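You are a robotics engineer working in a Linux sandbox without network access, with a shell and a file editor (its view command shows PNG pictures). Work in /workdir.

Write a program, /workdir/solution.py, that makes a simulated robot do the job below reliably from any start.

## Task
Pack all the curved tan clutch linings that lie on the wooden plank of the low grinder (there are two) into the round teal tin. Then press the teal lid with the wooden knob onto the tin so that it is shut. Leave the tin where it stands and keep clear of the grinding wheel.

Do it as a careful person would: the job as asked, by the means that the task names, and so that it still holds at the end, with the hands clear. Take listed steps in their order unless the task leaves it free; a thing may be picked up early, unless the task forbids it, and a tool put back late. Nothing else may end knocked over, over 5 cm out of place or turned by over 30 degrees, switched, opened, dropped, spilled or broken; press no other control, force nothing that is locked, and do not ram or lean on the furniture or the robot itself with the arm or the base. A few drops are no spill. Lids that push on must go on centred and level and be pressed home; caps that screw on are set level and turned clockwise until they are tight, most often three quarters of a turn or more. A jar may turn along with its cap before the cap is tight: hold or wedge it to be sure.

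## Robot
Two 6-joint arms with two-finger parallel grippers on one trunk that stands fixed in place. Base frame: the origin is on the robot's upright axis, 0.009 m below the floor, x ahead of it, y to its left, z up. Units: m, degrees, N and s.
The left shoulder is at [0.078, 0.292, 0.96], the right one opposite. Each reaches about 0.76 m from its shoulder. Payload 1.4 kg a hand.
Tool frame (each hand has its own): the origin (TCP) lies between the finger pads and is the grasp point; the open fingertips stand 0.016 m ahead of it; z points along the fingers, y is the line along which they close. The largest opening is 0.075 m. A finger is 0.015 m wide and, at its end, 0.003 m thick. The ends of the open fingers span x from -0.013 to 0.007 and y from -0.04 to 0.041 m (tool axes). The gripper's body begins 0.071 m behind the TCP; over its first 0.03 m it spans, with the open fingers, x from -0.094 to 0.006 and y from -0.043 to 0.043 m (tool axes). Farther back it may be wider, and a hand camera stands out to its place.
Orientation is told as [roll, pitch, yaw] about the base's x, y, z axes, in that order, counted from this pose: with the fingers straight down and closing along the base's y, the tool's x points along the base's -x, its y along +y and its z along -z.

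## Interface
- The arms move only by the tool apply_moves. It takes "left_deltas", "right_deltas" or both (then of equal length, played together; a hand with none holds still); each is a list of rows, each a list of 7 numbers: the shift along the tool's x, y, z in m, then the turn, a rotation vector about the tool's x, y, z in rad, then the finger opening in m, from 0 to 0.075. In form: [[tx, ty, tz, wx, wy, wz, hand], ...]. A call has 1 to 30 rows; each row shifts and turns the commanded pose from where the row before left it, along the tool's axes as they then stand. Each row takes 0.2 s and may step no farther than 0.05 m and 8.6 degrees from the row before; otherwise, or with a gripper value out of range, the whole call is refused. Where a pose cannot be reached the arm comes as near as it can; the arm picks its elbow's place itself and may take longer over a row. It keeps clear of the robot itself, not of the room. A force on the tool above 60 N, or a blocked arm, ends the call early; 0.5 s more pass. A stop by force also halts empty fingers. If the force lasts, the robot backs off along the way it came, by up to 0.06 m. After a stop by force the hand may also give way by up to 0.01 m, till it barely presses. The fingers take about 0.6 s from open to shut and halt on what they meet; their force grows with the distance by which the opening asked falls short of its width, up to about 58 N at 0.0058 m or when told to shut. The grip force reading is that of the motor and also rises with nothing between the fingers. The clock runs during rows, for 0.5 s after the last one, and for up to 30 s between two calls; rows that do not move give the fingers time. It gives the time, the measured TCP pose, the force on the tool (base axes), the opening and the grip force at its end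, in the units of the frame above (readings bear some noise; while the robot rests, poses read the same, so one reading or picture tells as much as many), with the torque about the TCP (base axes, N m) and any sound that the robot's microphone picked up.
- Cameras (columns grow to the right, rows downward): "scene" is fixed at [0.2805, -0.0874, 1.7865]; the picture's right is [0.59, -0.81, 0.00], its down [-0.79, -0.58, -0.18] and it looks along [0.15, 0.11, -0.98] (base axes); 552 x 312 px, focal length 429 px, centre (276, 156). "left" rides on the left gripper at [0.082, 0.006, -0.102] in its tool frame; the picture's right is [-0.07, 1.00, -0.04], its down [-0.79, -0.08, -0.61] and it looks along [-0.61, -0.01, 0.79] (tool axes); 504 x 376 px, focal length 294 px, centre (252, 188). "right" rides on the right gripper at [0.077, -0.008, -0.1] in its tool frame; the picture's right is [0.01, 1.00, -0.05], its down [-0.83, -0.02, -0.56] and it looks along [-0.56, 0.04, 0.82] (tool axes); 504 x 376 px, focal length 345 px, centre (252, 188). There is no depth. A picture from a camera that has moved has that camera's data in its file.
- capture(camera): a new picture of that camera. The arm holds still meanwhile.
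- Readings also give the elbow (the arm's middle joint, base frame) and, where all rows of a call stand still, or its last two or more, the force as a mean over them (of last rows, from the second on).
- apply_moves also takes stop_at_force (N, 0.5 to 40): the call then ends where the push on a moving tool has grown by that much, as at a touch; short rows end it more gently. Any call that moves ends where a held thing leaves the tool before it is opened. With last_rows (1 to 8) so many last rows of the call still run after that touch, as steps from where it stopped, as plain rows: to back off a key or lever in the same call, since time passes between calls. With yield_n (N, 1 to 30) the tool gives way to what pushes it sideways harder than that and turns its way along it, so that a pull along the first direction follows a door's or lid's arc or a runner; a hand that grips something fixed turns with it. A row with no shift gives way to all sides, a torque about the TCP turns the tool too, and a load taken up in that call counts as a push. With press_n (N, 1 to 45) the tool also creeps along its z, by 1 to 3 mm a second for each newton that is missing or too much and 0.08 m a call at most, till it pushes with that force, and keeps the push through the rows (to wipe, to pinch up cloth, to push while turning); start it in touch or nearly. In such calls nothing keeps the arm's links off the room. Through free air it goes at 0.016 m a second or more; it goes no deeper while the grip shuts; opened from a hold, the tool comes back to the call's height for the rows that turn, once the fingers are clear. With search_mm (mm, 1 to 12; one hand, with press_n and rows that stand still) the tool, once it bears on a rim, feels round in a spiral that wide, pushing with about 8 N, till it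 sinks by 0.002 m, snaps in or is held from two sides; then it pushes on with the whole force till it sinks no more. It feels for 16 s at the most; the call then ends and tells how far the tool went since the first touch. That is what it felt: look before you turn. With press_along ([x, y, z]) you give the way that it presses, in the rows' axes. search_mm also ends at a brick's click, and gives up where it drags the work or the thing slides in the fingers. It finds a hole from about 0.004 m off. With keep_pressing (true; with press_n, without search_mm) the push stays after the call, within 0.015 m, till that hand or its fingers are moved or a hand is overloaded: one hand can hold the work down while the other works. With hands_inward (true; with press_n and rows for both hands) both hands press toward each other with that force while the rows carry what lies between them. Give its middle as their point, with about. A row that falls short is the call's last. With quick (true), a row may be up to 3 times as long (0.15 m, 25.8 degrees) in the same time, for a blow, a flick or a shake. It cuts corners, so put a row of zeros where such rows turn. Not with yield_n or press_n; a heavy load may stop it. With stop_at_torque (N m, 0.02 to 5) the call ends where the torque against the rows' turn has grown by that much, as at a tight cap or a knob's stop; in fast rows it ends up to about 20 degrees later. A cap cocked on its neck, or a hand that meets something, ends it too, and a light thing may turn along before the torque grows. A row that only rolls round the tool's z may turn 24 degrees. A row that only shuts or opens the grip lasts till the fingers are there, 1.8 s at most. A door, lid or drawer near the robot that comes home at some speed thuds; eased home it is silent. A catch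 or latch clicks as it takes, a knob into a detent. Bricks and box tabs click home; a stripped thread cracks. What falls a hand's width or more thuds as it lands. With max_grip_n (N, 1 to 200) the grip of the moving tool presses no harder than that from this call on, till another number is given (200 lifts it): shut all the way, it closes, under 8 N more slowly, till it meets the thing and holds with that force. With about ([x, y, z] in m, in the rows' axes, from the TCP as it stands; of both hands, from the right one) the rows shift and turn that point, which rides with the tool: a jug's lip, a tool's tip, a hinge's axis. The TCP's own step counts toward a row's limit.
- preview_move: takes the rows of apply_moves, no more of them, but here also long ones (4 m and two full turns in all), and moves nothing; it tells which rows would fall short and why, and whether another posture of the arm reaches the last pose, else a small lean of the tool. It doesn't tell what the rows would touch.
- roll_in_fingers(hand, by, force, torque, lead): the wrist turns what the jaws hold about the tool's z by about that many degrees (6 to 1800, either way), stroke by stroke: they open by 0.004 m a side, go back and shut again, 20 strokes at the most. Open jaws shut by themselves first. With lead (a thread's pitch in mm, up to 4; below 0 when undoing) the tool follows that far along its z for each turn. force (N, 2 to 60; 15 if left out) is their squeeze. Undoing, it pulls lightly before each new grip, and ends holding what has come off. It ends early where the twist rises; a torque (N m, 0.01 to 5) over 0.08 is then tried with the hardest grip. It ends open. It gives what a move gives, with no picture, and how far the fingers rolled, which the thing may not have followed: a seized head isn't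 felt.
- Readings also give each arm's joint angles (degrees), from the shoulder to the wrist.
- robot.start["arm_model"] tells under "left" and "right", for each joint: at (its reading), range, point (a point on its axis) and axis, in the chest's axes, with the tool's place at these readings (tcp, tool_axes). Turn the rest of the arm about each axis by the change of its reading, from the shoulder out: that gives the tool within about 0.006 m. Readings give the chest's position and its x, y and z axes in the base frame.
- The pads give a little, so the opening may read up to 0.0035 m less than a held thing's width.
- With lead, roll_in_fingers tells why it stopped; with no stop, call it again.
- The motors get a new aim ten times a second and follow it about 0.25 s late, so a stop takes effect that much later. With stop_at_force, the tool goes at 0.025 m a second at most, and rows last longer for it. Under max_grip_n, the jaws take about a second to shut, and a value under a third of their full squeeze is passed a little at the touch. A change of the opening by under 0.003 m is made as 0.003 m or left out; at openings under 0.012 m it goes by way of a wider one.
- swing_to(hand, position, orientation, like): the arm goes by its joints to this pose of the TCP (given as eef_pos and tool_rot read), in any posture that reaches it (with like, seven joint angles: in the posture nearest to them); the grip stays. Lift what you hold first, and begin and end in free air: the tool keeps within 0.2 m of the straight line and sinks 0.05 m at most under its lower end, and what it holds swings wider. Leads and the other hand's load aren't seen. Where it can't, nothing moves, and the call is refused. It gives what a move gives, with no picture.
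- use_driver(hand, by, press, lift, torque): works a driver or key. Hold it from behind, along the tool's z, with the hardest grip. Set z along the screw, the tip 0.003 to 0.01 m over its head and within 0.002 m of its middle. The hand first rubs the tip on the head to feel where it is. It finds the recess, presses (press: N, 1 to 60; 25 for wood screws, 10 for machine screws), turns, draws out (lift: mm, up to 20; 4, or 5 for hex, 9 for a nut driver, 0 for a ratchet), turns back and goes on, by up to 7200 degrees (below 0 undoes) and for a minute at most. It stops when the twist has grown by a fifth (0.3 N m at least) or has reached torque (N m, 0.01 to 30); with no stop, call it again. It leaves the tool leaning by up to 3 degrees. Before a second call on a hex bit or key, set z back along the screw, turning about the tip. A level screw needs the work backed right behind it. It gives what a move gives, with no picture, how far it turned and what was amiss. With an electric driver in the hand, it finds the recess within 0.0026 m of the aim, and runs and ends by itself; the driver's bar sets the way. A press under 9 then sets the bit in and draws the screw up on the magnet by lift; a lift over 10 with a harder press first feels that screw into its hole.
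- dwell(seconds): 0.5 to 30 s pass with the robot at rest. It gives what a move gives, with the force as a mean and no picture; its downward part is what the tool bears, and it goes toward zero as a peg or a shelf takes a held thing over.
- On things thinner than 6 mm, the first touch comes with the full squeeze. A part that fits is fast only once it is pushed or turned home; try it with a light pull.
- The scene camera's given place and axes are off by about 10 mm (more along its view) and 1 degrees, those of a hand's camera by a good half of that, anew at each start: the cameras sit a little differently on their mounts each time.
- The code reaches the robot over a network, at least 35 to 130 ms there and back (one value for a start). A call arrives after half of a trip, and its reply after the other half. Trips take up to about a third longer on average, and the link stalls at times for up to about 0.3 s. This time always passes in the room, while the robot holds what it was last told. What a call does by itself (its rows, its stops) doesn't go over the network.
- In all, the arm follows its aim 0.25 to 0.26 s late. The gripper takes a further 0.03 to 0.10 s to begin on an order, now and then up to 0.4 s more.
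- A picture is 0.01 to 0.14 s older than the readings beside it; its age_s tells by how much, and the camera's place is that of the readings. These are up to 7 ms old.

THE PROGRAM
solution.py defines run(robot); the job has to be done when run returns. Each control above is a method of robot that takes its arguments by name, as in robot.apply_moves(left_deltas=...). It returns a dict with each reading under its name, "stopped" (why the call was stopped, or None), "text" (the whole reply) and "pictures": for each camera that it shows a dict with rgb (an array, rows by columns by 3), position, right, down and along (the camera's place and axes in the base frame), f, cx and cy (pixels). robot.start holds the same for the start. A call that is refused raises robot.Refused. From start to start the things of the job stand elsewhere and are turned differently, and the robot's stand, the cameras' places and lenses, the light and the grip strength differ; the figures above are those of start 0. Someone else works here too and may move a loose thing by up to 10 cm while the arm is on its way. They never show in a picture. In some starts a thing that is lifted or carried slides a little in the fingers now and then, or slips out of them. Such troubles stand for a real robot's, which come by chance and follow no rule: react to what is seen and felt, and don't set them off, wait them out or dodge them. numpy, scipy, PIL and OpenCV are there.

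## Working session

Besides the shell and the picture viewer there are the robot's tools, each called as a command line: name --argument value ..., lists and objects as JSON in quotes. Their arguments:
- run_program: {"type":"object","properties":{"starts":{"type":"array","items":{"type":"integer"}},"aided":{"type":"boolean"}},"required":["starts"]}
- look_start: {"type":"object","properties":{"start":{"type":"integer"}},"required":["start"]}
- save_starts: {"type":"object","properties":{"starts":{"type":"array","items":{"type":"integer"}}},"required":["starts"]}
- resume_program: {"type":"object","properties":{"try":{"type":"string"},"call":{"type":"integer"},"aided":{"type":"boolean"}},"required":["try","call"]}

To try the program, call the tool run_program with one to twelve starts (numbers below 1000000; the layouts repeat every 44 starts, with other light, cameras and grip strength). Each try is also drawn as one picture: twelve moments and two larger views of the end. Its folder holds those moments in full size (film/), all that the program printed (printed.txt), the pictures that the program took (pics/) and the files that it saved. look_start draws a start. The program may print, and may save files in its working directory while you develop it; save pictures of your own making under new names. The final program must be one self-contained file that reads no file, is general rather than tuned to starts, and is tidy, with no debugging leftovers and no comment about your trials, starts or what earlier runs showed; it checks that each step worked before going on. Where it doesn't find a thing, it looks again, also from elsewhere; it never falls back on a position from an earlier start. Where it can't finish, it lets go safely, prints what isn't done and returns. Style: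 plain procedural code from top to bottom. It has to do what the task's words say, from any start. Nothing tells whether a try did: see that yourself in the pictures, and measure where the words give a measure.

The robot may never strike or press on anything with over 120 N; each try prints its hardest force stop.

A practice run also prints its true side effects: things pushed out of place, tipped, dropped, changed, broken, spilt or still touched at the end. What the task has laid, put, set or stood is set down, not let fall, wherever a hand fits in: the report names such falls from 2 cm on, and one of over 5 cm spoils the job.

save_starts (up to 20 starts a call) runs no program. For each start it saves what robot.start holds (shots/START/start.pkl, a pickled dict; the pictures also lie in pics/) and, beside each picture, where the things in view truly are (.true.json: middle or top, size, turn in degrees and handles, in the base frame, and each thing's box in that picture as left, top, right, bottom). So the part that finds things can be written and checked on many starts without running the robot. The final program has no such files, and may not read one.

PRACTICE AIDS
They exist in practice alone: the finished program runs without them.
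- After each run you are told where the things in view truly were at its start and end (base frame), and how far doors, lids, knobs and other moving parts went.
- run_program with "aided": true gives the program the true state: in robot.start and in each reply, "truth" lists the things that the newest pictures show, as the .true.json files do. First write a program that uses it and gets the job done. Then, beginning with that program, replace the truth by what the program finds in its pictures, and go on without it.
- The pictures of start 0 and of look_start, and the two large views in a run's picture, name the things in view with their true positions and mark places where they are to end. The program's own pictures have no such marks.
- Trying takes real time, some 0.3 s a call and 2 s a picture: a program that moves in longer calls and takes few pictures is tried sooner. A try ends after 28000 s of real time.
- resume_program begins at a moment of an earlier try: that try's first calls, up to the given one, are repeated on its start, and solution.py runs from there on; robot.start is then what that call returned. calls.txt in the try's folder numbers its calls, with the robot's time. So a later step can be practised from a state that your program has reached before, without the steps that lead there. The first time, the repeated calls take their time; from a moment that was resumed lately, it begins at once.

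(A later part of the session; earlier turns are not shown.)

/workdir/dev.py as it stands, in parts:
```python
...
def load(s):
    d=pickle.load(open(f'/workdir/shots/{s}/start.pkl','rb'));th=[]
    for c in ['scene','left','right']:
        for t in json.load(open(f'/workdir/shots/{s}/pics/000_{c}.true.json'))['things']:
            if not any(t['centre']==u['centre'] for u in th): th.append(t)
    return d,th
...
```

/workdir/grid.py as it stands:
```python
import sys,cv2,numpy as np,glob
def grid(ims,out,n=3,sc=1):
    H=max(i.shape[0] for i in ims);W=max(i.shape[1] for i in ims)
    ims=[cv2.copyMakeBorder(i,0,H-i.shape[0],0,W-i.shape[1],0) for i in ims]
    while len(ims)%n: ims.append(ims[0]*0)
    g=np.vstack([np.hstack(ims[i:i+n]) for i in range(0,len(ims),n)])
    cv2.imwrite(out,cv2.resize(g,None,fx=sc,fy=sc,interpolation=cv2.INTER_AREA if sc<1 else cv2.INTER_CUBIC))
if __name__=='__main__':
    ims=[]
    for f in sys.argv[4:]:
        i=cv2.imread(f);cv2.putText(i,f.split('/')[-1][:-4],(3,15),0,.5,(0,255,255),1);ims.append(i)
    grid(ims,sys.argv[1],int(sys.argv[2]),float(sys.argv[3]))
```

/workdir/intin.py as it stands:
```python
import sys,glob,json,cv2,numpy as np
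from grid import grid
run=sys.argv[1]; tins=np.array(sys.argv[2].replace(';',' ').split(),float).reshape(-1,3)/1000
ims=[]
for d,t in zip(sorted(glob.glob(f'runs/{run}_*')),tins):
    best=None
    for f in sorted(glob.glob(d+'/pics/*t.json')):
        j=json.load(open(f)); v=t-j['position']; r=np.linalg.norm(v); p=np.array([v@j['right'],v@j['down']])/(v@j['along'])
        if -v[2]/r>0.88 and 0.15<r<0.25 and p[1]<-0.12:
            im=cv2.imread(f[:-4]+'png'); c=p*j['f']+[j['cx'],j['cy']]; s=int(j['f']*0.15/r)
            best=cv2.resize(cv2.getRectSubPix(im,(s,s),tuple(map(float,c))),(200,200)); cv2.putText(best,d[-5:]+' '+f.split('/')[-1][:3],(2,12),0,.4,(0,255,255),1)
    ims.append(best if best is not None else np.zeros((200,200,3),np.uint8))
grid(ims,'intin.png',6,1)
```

```bash
cd /workdir && cp solution.py final_v2.py; python3 intin.py 061 "466 48 580;543 14 584;548 4 576;492 36 575;522 8 584;516 -14 583;473 87 575;481 22 574;558 -41 573;552 -31 584;538 38 577;523 -27 573"
```

```text
(no output)
```

View /workdir/intin.png

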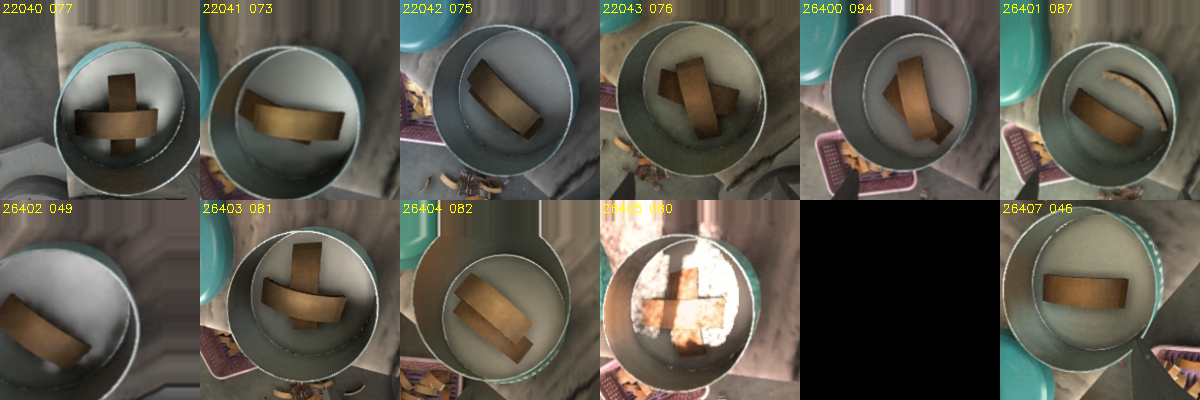

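```bash
cd /workdir && sed -i 's/if -v\[2\]\/r>0.88 and 0.15<r<0.25 and p\[1\]<-0.12:/if -v[2]\/r>0.8 and 0.14<r<0.28 and p[1]<-0.03 and float(j.get("width",0.075))>0.07:/' intin.py; python3 - <<'E'
import glob,json,numpy as np,cv2
from grid import grid
ims=[]
for s,t in [(26402,[473,87,575]),(26406,[538,38,577]),(26407,[523,-27,573])]:
    c=[]
    for f in sorted(glob.glob(f'runs/061_start{s}/pics/*t.json')):
        j=json.load(open(f));v=np.array(t)/1000-j['position'];r=np.linalg.norm(v)
        if -v[2]/r>0.8 and 0.14<r<0.3: c.append(f)
    for f in c[-2:]:
        im=cv2.imread(f[:-4]+'png');cv2.putText(im,f'{s} '+f.split('/')[-1][:3],(2,14),0,.5,(0,255,255),1);ims.append(im)
grid(ims,'g.png',3,0.8)
E
```

```text
(no output)
```

View /workdir/g.png

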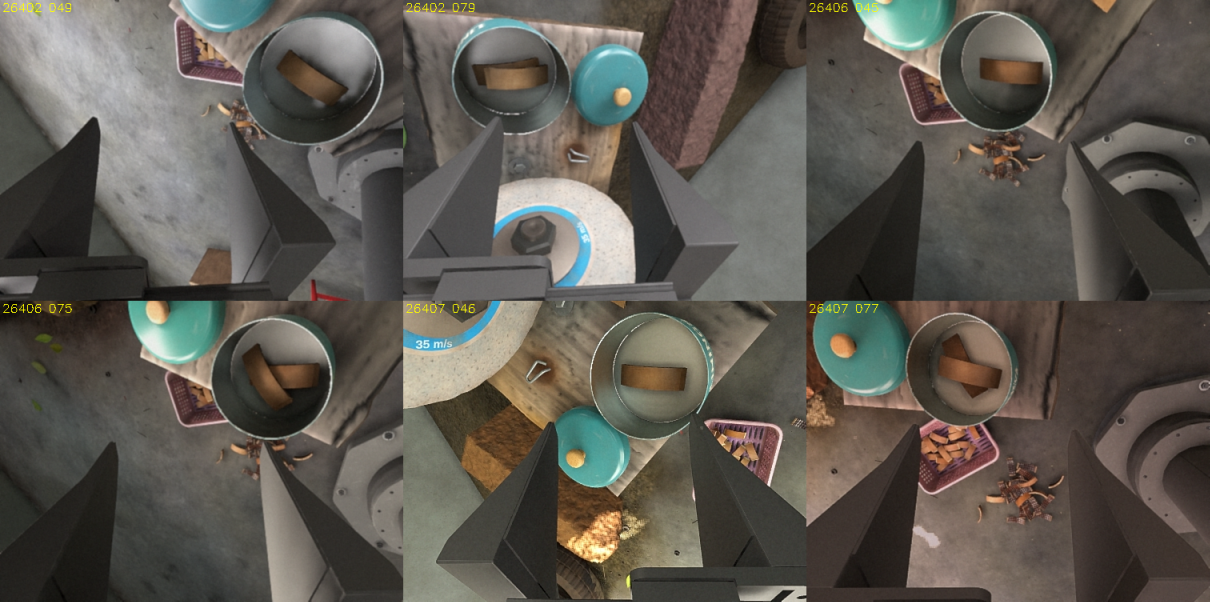

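run_program --starts '[26408,26409,26410,26411,26413,26417,26418,26419,26420,26425,26427,26431]'

```text
start 26408: the program ran to its end; ended at 186 s after 96 calls; force stops 0; side effects: none; picture: runs/062_start26408/film.png
truly, at the start (base frame, m): clutch lining middle [0.513, -0.029, 0.552], turned 147.0 degrees; packing tin middle [0.497, 0.064, 0.571], turned -84.0 degrees; clutch lining middle [0.442, 0.008, 0.552], turned -48.0 degrees; lid middle [0.602, 0.116, 0.568], turned -84.0 degrees; low grinder wheel middle [0.681, -0.194, 0.671], turned to -0.0 degrees (shut 0.0, open 360.0)
truly, at the end (base frame, m): clutch lining middle [0.502, 0.067, 0.561], turned -153.0 degrees; packing tin middle [0.496, 0.064, 0.571], turned -84.0 degrees; fan rotor middle [0.203, -0.448, 0.531], turned to 0.0 degrees (shut 0.0, open 360.0); lid middle [0.496, 0.064, 0.604], turned -84.0 degrees; low grinder wheel middle [0.681, -0.194, 0.671], turned to -0.0 degrees (shut 0.0, open 360.0); low grinder switch middle [0.641, -0.239, 0.583], turned to -12.0 degrees (shut -12.0, open 12.0)
truly, parts that move: low grinder wheel turns from 0 (shut) to 360 (open) degrees: -0 at the start, -0 to -0 on the way, -0 at the end; fan rotor turns from 0 (shut) to 360 (open) degrees: 0 at the start, 0 to 0 on the way, 0 at the end; low grinder switch turns from -12 (shut) to 12 (open) degrees: -12 at the start, -12 to -12 on the way, -12 at the end
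Both linings are in the tin and its lid is pressed home.

start 26409: the program ran to its end; ended at 209 s after 105 calls; force stops 0; side effects: none; picture: runs/062_start26409/film.png
truly, at the start (base frame, m): clutch lining middle [0.585, -0.033, 0.551], turned -87.0 degrees; packing tin middle [0.562, 0.062, 0.569], turned -88.0 degrees; clutch lining middle [0.504, 0.005, 0.551], turned -75.0 degrees; lid middle [0.67, 0.107, 0.566], turned -88.0 degrees; low grinder wheel middle [0.729, -0.207, 0.67], turned to -0.0 degrees (shut 0.0, open 360.0)
truly, at the end (base frame, m): clutch lining middle [0.561, 0.062, 0.56], turned -60.0 degrees; packing tin middle [0.559, 0.065, 0.569], turned -88.0 degrees; clutch lining middle [0.567, 0.059, 0.555], turned -150.0 degrees; fan rotor middle [0.235, -0.429, 0.53], turned to 0.0 degrees (shut 0.0, open 360.0); lid middle [0.559, 0.065, 0.602], turned -90.0 degrees
truly, parts that move: low grinder wheel turns from 0 (shut) to 360 (open) degrees: -0 at the start, -0 to -0 on the way, -0 at the end; fan rotor turns from 0 (shut) to 360 (open) degrees: 0 at the start, 0 to 0 on the way, 0 at the end; low grinder switch turns from -12 (shut) to 12 (open) degrees: -12 at the start, -12 to -12 on the way, -12 at the end
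Both linings are in the tin and its lid is pressed home.

start 26410: the program ran to its end; ended at 188 s after 90 calls; force stops 0; side effects: none; picture: runs/062_start26410/film.png
truly, at the start (base frame, m): clutch lining middle [0.518, -0.16, 0.551], turned 89.0 degrees; packing tin middle [0.536, -0.047, 0.569], turned -97.0 degrees; clutch lining middle [0.472, -0.096, 0.551], turned -76.0 degrees; low grinder wheel middle [0.658, -0.339, 0.669], turned to -0.0 degrees (shut 0.0, open 360.0); low grinder switch middle [0.609, -0.375, 0.582], turned to -12.0 degrees (shut -12.0, open 12.0)
truly, at the end (base frame, m): packing tin middle [0.536, -0.047, 0.569], turned -97.0 degrees; low grinder wheel middle [0.658, -0.339, 0.669], turned to -0.0 degrees (shut 0.0, open 360.0); low grinder switch middle [0.609, -0.375, 0.582], turned to -12.0 degrees (shut -12.0, open 12.0); lid middle [0.536, -0.047, 0.602], turned -99.0 degrees
truly, parts that move: low grinder wheel turns from 0 (shut) to 360 (open) degrees: -0 at the start, -0 to -0 on the way, -0 at the end; low grinder switch turns from -12 (shut) to 12 (open) degrees: -12 at the start, -12 to -12 on the way, -12 at the end
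Both linings are in the tin and its lid is pressed home.

start 26411: the program ran to its end; ended at 225 s after 110 calls; force stops 0; side effects: none; picture: runs/062_start26411/film.png
truly, at the start (base frame, m): clutch lining middle [0.513, -0.111, 0.559], turned -60.0 degrees; packing tin middle [0.516, -0.001, 0.577], turned -95.0 degrees; clutch lining middle [0.443, -0.03, 0.559], turned -94.0 degrees; low grinder wheel middle [0.645, -0.29, 0.678], turned to -0.0 degrees (shut 0.0, open 360.0); low grinder switch middle [0.598, -0.327, 0.59], turned to -12.0 degrees (shut -12.0, open 12.0); lid middle [0.63, 0.029, 0.574], turned -95.0 degrees
truly, at the end (base frame, m): packing tin middle [0.516, 0.003, 0.577], turned -96.0 degrees; low grinder wheel middle [0.645, -0.29, 0.678], turned to -0.0 degrees (shut 0.0, open 360.0); low grinder switch middle [0.598, -0.327, 0.59], turned to -12.0 degrees (shut -12.0, open 12.0); lid middle [0.516, 0.003, 0.61], turned -95.0 degrees
truly, parts that move: low grinder wheel turns from 0 (shut) to 360 (open) degrees: -0 at the start, -0 to -0 on the way, -0 at the end; low grinder switch turns from -12 (shut) to 12 (open) degrees: -12 at the start, -12 to -12 on the way, -12 at the end; fan rotor turns from 0 (shut) to 360 (open) degrees: 0 at the start, 0 to 0 on the way, 0 at the end
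Both linings are in the tin and its lid is pressed home.

start 26413: the program ran to its end; ended at 237 s after 106 calls; force stops 0; side effects: none; picture: runs/062_start26413/film.png
truly, at the start (base frame, m): clutch lining middle [0.492, -0.033, 0.563], turned -139.0 degrees; packing tin middle [0.466, 0.057, 0.581], turned -90.0 degrees; clutch lining middle [0.405, 0.011, 0.563], turned -71.0 degrees; low grinder wheel middle [0.622, -0.219, 0.681], turned to -0.0 degrees (shut 0.0, open 360.0); lid middle [0.576, 0.097, 0.578], turned -90.0 degrees; low grinder switch middle [0.578, -0.26, 0.593], turned to -12.0 degrees (shut -12.0, open 12.0)
truly, at the end (base frame, m): clutch lining middle [0.466, 0.054, 0.572], turned -131.0 degrees; packing tin middle [0.468, 0.056, 0.581], turned -90.0 degrees; low grinder wheel middle [0.622, -0.219, 0.681], turned to -0.0 degrees (shut 0.0, open 360.0); low grinder switch middle [0.578, -0.26, 0.593], turned to -12.0 degrees (shut -12.0, open 12.0); lid middle [0.468, 0.056, 0.614], turned -91.0 degrees; fan rotor middle [0.12, -0.421, 0.541], turned to 0.0 degrees (shut 0.0, open 360.0)
truly, parts that move: low grinder wheel turns from 0 (shut) to 360 (open) degrees: -0 at the start, -0 to -0 on the way, -0 at the end; low grinder switch turns from -12 (shut) to 12 (open) degrees: -12 at the start, -12 to -12 on the way, -12 at the end; fan rotor turns from 0 (shut) to 360 (open) degrees: 0 at the start, 0 to 0 on the way, 0 at the end
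Both linings are in the tin and its lid is pressed home.

start 26417: the program ran to its end; ended at 231 s after 118 calls; force stops 0; side effects: none; picture: runs/062_start26417/film.png
truly, at the start (base frame, m): clutch lining middle [0.542, -0.133, 0.549], turned -84.0 degrees; packing tin middle [0.553, -0.027, 0.567], turned -91.0 degrees; clutch lining middle [0.481, -0.069, 0.549], turned -84.0 degrees; low grinder wheel middle [0.703, -0.306, 0.667], turned to -0.0 degrees (shut 0.0, open 360.0); lid middle [0.664, 0.011, 0.564], turned -91.0 degrees
truly, at the end (base frame, m): packing tin middle [0.554, -0.027, 0.567], turned -91.0 degrees; low grinder wheel middle [0.703, -0.306, 0.667], turned to -0.0 degrees (shut 0.0, open 360.0); low grinder switch middle [0.658, -0.346, 0.58], turned to -12.0 degrees (shut -12.0, open 12.0); lid middle [0.554, -0.027, 0.6], turned -93.0 degrees; fan rotor middle [0.197, -0.497, 0.528], turned to 0.0 degrees (shut 0.0, open 360.0)
truly, parts that move: low grinder wheel turns from 0 (shut) to 360 (open) degrees: -0 at the start, -0 to -0 on the way, -0 at the end; fan rotor turns from 0 (shut) to 360 (open) degrees: 0 at the start, 0 to 0 on the way, 0 at the end; low grinder switch turns from -12 (shut) to 12 (open) degrees: -12 at the start, -12 to -12 on the way, -12 at the end
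Both linings are in the tin and its lid is pressed home.

start 26418: the program ran to its end; ended at 220 s after 111 calls; force stops 0; side effects: none; picture: runs/062_start26418/film.png
truly, at the start (base frame, m): clutch lining middle [0.541, -0.161, 0.55], turned -92.0 degrees; packing tin middle [0.545, -0.05, 0.569], turned -95.0 degrees; clutch lining middle [0.479, -0.085, 0.55], turned -75.0 degrees; low grinder wheel middle [0.677, -0.338, 0.669], turned to -0.0 degrees (shut 0.0, open 360.0); low grinder switch middle [0.63, -0.375, 0.581], turned to -12.0 degrees (shut -12.0, open 12.0); lid middle [0.657, -0.019, 0.566], turned -95.0 degrees
truly, at the end (base frame, m): packing tin middle [0.543, -0.05, 0.569], turned -95.0 degrees; low grinder wheel middle [0.677, -0.338, 0.669], turned to -0.0 degrees (shut 0.0, open 360.0); lid middle [0.543, -0.05, 0.602], turned -111.0 degrees; low grinder switch middle [0.63, -0.375, 0.581], turned to -12.0 degrees (shut -12.0, open 12.0)
truly, parts that move: low grinder wheel turns from 0 (shut) to 360 (open) degrees: -0 at the start, -0 to -0 on the way, -0 at the end; low grinder switch turns from -12 (shut) to 12 (open) degrees: -12 at the start, -12 to -12 on the way, -12 at the end; fan rotor turns from 0 (shut) to 360 (open) degrees: 0 at the start, 0 to 0 on the way, 0 at the end
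Both linings are in the tin and its lid is pressed home.

start 26419: the program ran to its end; ended at 240 s after 115 calls; force stops 0; side effects: none; picture: runs/062_start26419/film.png
truly, at the start (base frame, m): clutch lining middle [0.509, -0.06, 0.553], turned -40.0 degrees; packing tin middle [0.486, 0.039, 0.571], turned -89.0 degrees; clutch lining middle [0.418, 0.003, 0.553], turned -67.0 degrees; lid middle [0.596, 0.08, 0.568], turned -89.0 degrees; low grinder wheel middle [0.646, -0.235, 0.672], turned to -0.0 degrees (shut 0.0, open 360.0); low grinder switch middle [0.602, -0.277, 0.584], turned to -12.0 degrees (shut -12.0, open 12.0)
truly, at the end (base frame, m): clutch lining middle [0.49, 0.037, 0.562], turned -21.0 degrees; packing tin middle [0.486, 0.039, 0.571], turned -90.0 degrees; clutch lining middle [0.486, 0.038, 0.557], turned -58.0 degrees; low grinder wheel middle [0.646, -0.235, 0.672], turned to -0.0 degrees (shut 0.0, open 360.0); low grinder switch middle [0.602, -0.277, 0.584], turned to -12.0 degrees (shut -12.0, open 12.0); lid middle [0.486, 0.039, 0.604], turned -90.0 degrees; fan rotor middle [0.147, -0.444, 0.532], turned to 0.0 degrees (shut 0.0, open 360.0)
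truly, parts that move: low grinder wheel turns from 0 (shut) to 360 (open) degrees: -0 at the start, -0 to -0 on the way, -0 at the end; low grinder switch turns from -12 (shut) to 12 (open) degrees: -12 at the start, -12 to -12 on the way, -12 at the end; fan rotor turns from 0 (shut) to 360 (open) degrees: 0 at the start, 0 to 0 on the way, 0 at the end
Both linings are in the tin and its lid is pressed home.

start 26420: the program ran to its end; ended at 216 s after 109 calls; force stops 0; side effects: none; picture: runs/062_start26420/film.png
truly, at the start (base frame, m): clutch lining middle [0.576, -0.1, 0.564], turned 74.0 degrees; packing tin middle [0.553, 0.002, 0.583], turned -89.0 degrees; clutch lining middle [0.486, -0.033, 0.564], turned -72.0 degrees; low grinder wheel middle [0.716, -0.27, 0.683], turned to -0.0 degrees (shut 0.0, open 360.0)
truly, at the end (base frame, m): packing tin middle [0.551, 0.002, 0.583], turned -89.0 degrees; fan rotor middle [0.218, -0.484, 0.543], turned to 0.0 degrees (shut 0.0, open 360.0); low grinder wheel middle [0.716, -0.27, 0.683], turned to -0.0 degrees (shut 0.0, open 360.0); low grinder switch middle [0.672, -0.312, 0.595], turned to -12.0 degrees (shut -12.0, open 12.0)
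truly, parts that move: low grinder wheel turns from 0 (shut) to 360 (open) degrees: -0 at the start, -0 to -0 on the way, -0 at the end; fan rotor turns from 0 (shut) to 360 (open) degrees: 0 at the start, 0 to 0 on the way, 0 at the end; low grinder switch turns from -12 (shut) to 12 (open) degrees: -12 at the start, -12 to -12 on the way, -12 at the end
Both linings are in the tin and its lid is pressed home.

start 26425: the program ran to its end; ended at 99 s after 41 calls; force stops 0; side effects: none; picture: runs/062_start26425/film.png
truly, at the start (base frame, m): clutch lining middle [0.581, -0.118, 0.558], turned -124.0 degrees; packing tin middle [0.489, -0.046, 0.576], turned -95.0 degrees; clutch lining middle [0.418, -0.091, 0.558], turned -89.0 degrees; low grinder wheel middle [0.618, -0.335, 0.676], turned to -0.0 degrees (shut 0.0, open 360.0); low grinder switch middle [0.571, -0.372, 0.589], turned to -12.0 degrees (shut -12.0, open 12.0); lid middle [0.602, -0.016, 0.573], turned -95.0 degrees
truly, at the end (base frame, m): clutch lining middle [0.581, -0.118, 0.558], turned -124.0 degrees; packing tin middle [0.489, -0.045, 0.576], turned -95.0 degrees; clutch lining middle [0.485, -0.044, 0.562], turned 0.0 degrees; low grinder wheel middle [0.618, -0.335, 0.676], turned to -0.0 degrees (shut 0.0, open 360.0); low grinder switch middle [0.571, -0.372, 0.589], turned to -12.0 degrees (shut -12.0, open 12.0)
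truly, parts that move: low grinder wheel turns from 0 (shut) to 360 (open) degrees: -0 at the start, -0 to -0 on the way, -0 at the end; low grinder switch turns from -12 (shut) to 12 (open) degrees: -12 at the start, -12 to -12 on the way, -12 at the end
Not done: a lining cannot be reached without touching the wheel. 1 of 2 linings are packed and the tin is not shut.

start 26427: the program ran to its end; ended at 240 s after 117 calls; force stops 0; side effects: none; picture: runs/062_start26427/film.png
truly, at the start (base frame, m): clutch lining middle [0.53, -0.033, 0.561], turned -121.0 degrees; packing tin middle [0.488, 0.039, 0.579], turned -84.0 degrees; clutch lining middle [0.436, -0.02, 0.561], turned -65.0 degrees; lid middle [0.593, 0.091, 0.576], turned -84.0 degrees; low grinder wheel middle [0.672, -0.219, 0.68], turned to -0.0 degrees (shut 0.0, open 360.0); low grinder switch middle [0.633, -0.264, 0.592], turned to -12.0 degrees (shut -12.0, open 12.0)
truly, at the end (base frame, m): clutch lining middle [0.495, 0.045, 0.57], turned -149.0 degrees; packing tin middle [0.489, 0.04, 0.579], turned -84.0 degrees; lid middle [0.489, 0.04, 0.612], turned -84.0 degrees; low grinder wheel middle [0.672, -0.219, 0.68], turned to -0.0 degrees (shut 0.0, open 360.0); fan rotor middle [0.194, -0.473, 0.54], turned to 0.0 degrees (shut 0.0, open 360.0); low grinder switch middle [0.633, -0.264, 0.592], turned to -12.0 degrees (shut -12.0, open 12.0)
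truly, parts that move: low grinder wheel turns from 0 (shut) to 360 (open) degrees: -0 at the start, -0 to -0 on the way, -0 at the end; low grinder switch turns from -12 (shut) to 12 (open) degrees: -12 at the start, -12 to -12 on the way, -12 at the end; fan rotor turns from 0 (shut) to 360 (open) degrees: 0 at the start, 0 to 0 on the way, 0 at the end
Both linings are in the tin and its lid is pressed home.

start 26431: the program ran to its end; ended at 180 s after 96 calls; force stops 0; side effects: none; picture: runs/062_start26431/film.png
truly, at the start (base frame, m): clutch lining middle [0.53, -0.162, 0.566], turned -75.0 degrees; packing tin middle [0.544, -0.063, 0.585], turned -95.0 degrees; clutch lining middle [0.476, -0.092, 0.566], turned -78.0 degrees; low grinder wheel middle [0.674, -0.352, 0.685], turned to -0.0 degrees (shut 0.0, open 360.0)
truly, at the end (base frame, m): packing tin middle [0.542, -0.063, 0.585], turned -94.0 degrees; low grinder wheel middle [0.674, -0.352, 0.685], turned to -0.0 degrees (shut 0.0, open 360.0); lid middle [0.542, -0.063, 0.618], turned -105.0 degrees; low grinder switch middle [0.626, -0.389, 0.597], turned to -12.0 degrees (shut -12.0, open 12.0); fan rotor middle [0.155, -0.508, 0.545], turned to 0.0 degrees (shut 0.0, open 360.0)
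truly, parts that move: low grinder wheel turns from 0 (shut) to 360 (open) degrees: -0 at the start, -0 to -0 on the way, -0 at the end; low grinder switch turns from -12 (shut) to 12 (open) degrees: -12 at the start, -12 to -12 on the way, -12 at the end; fan rotor turns from 0 (shut) to 360 (open) degrees: 0 at the start, 0 to 0 on the way, 0 at the end
Both linings are in the tin and its lid is pressed home.
```

```bash
cd /workdir && python3 intin.py 062 "496 64 571;559 65 569;536 -47 569;516 3 577;468 56 581;554 -27 567;543 -50 569;486 39 571;551 2 583;489 -45 576;489 40 579;542 -63 585"; python3 - <<'E'
import glob,cv2
from grid import grid
f=sorted(glob.glob('runs/062_start26420/pics/*t.png'))[-1]
a=cv2.imread(f)[::-1,::-1].copy();b=cv2.imread(sorted(glob.glob('runs/062_start26420/film/*.png'))[-1]);c=cv2.imread(sorted(glob.glob('runs/062_start26425/film/*.png'))[-1])
grid([a,b,c],'g.png',3,1)
E
cmp solution.py final_v2.py && echo same; grep -il "thud" runs/06[12]_*/calls.txt | head; head -5 runs/062_start26420/calls.txt | cut -c1-200
```

```text
same
1 2.4 s apply_moves
2 2.5 s capture
3 4.7 s apply_moves
4 4.8 s capture
5 5.0 s capture
```

View /workdir/intin.png

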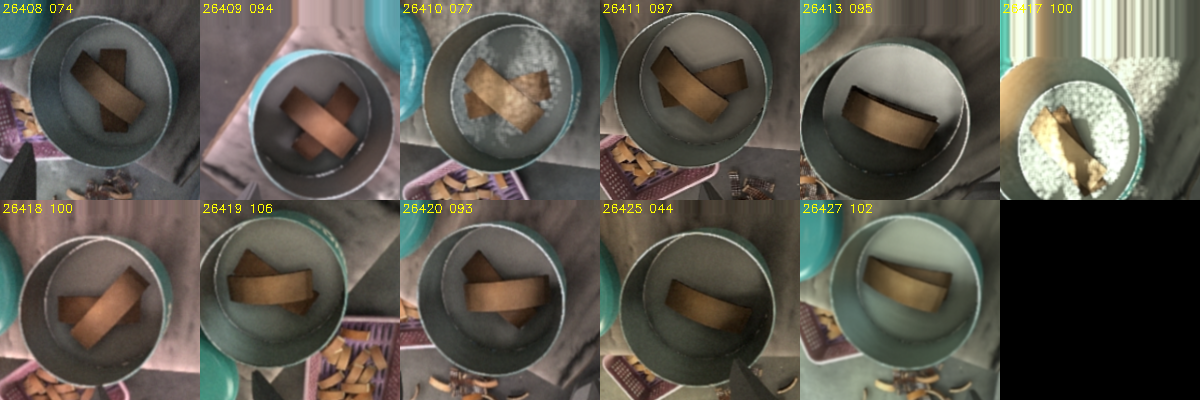

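View /workdir/g.png

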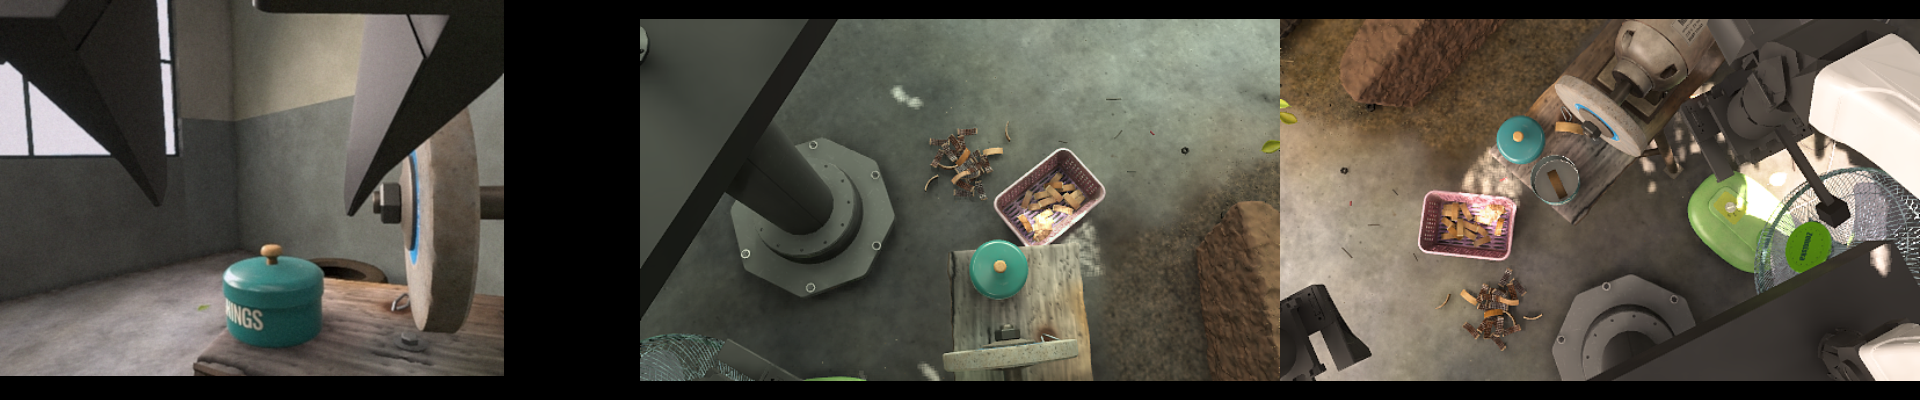

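```bash
cd /workdir && python3 - <<'E'
import glob,json,numpy as np,cv2
from grid import grid
ims=[]
for s,t in [(26413,[468,56,581]),(26417,[554,-27,567]),(26431,[542,-63,585])]:
    c=[]
    for f in sorted(glob.glob(f'runs/062_start{s}/pics/*t.json')):
        j=json.load(open(f));v=np.array(t)/1000-j['position'];r=np.linalg.norm(v)
        if -v[2]/r>0.7 and 0.15<r<0.33: c.append(f)
    for f in c[-2:]:
        im=cv2.imread(f[:-4]+'png');cv2.putText(im,f'{s} '+f.split('/')[-1][:3],(2,14),0,.5,(0,255,255),1);ims.append(im)
    ims.append(cv2.resize(cv2.imread(sorted(glob.glob(f'runs/062_start{s}/film/*.png'))[-1]),(504,315)))
grid(ims,'g.png',3,0.95)
E
```

```text
(no output)
```

View /workdir/g.png

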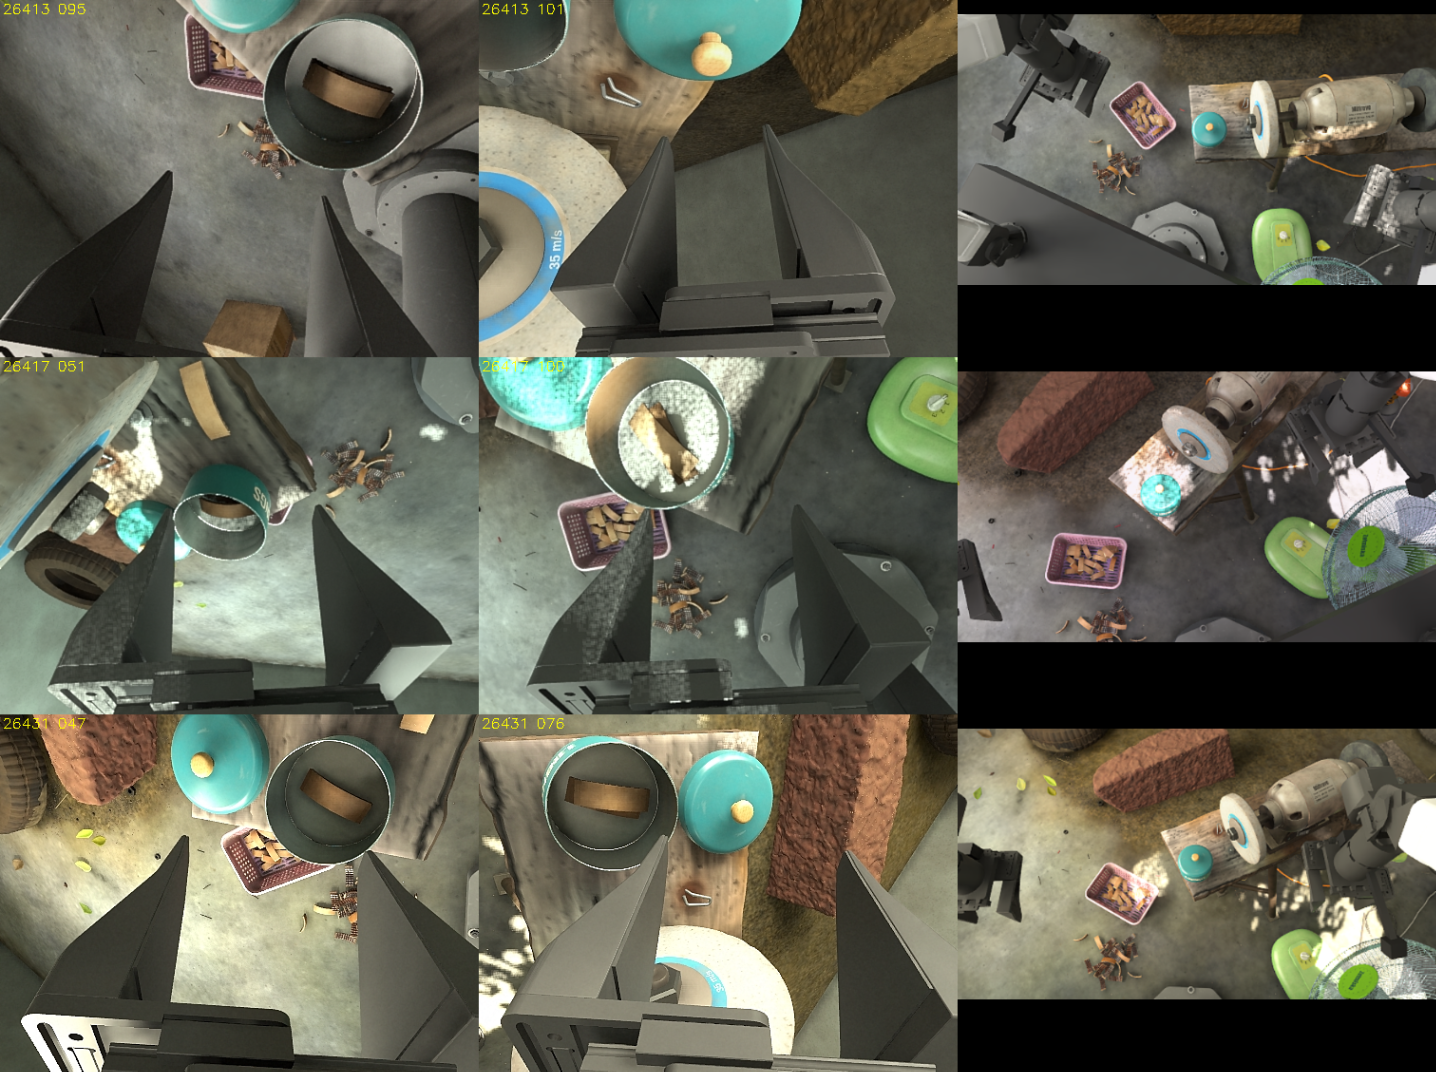

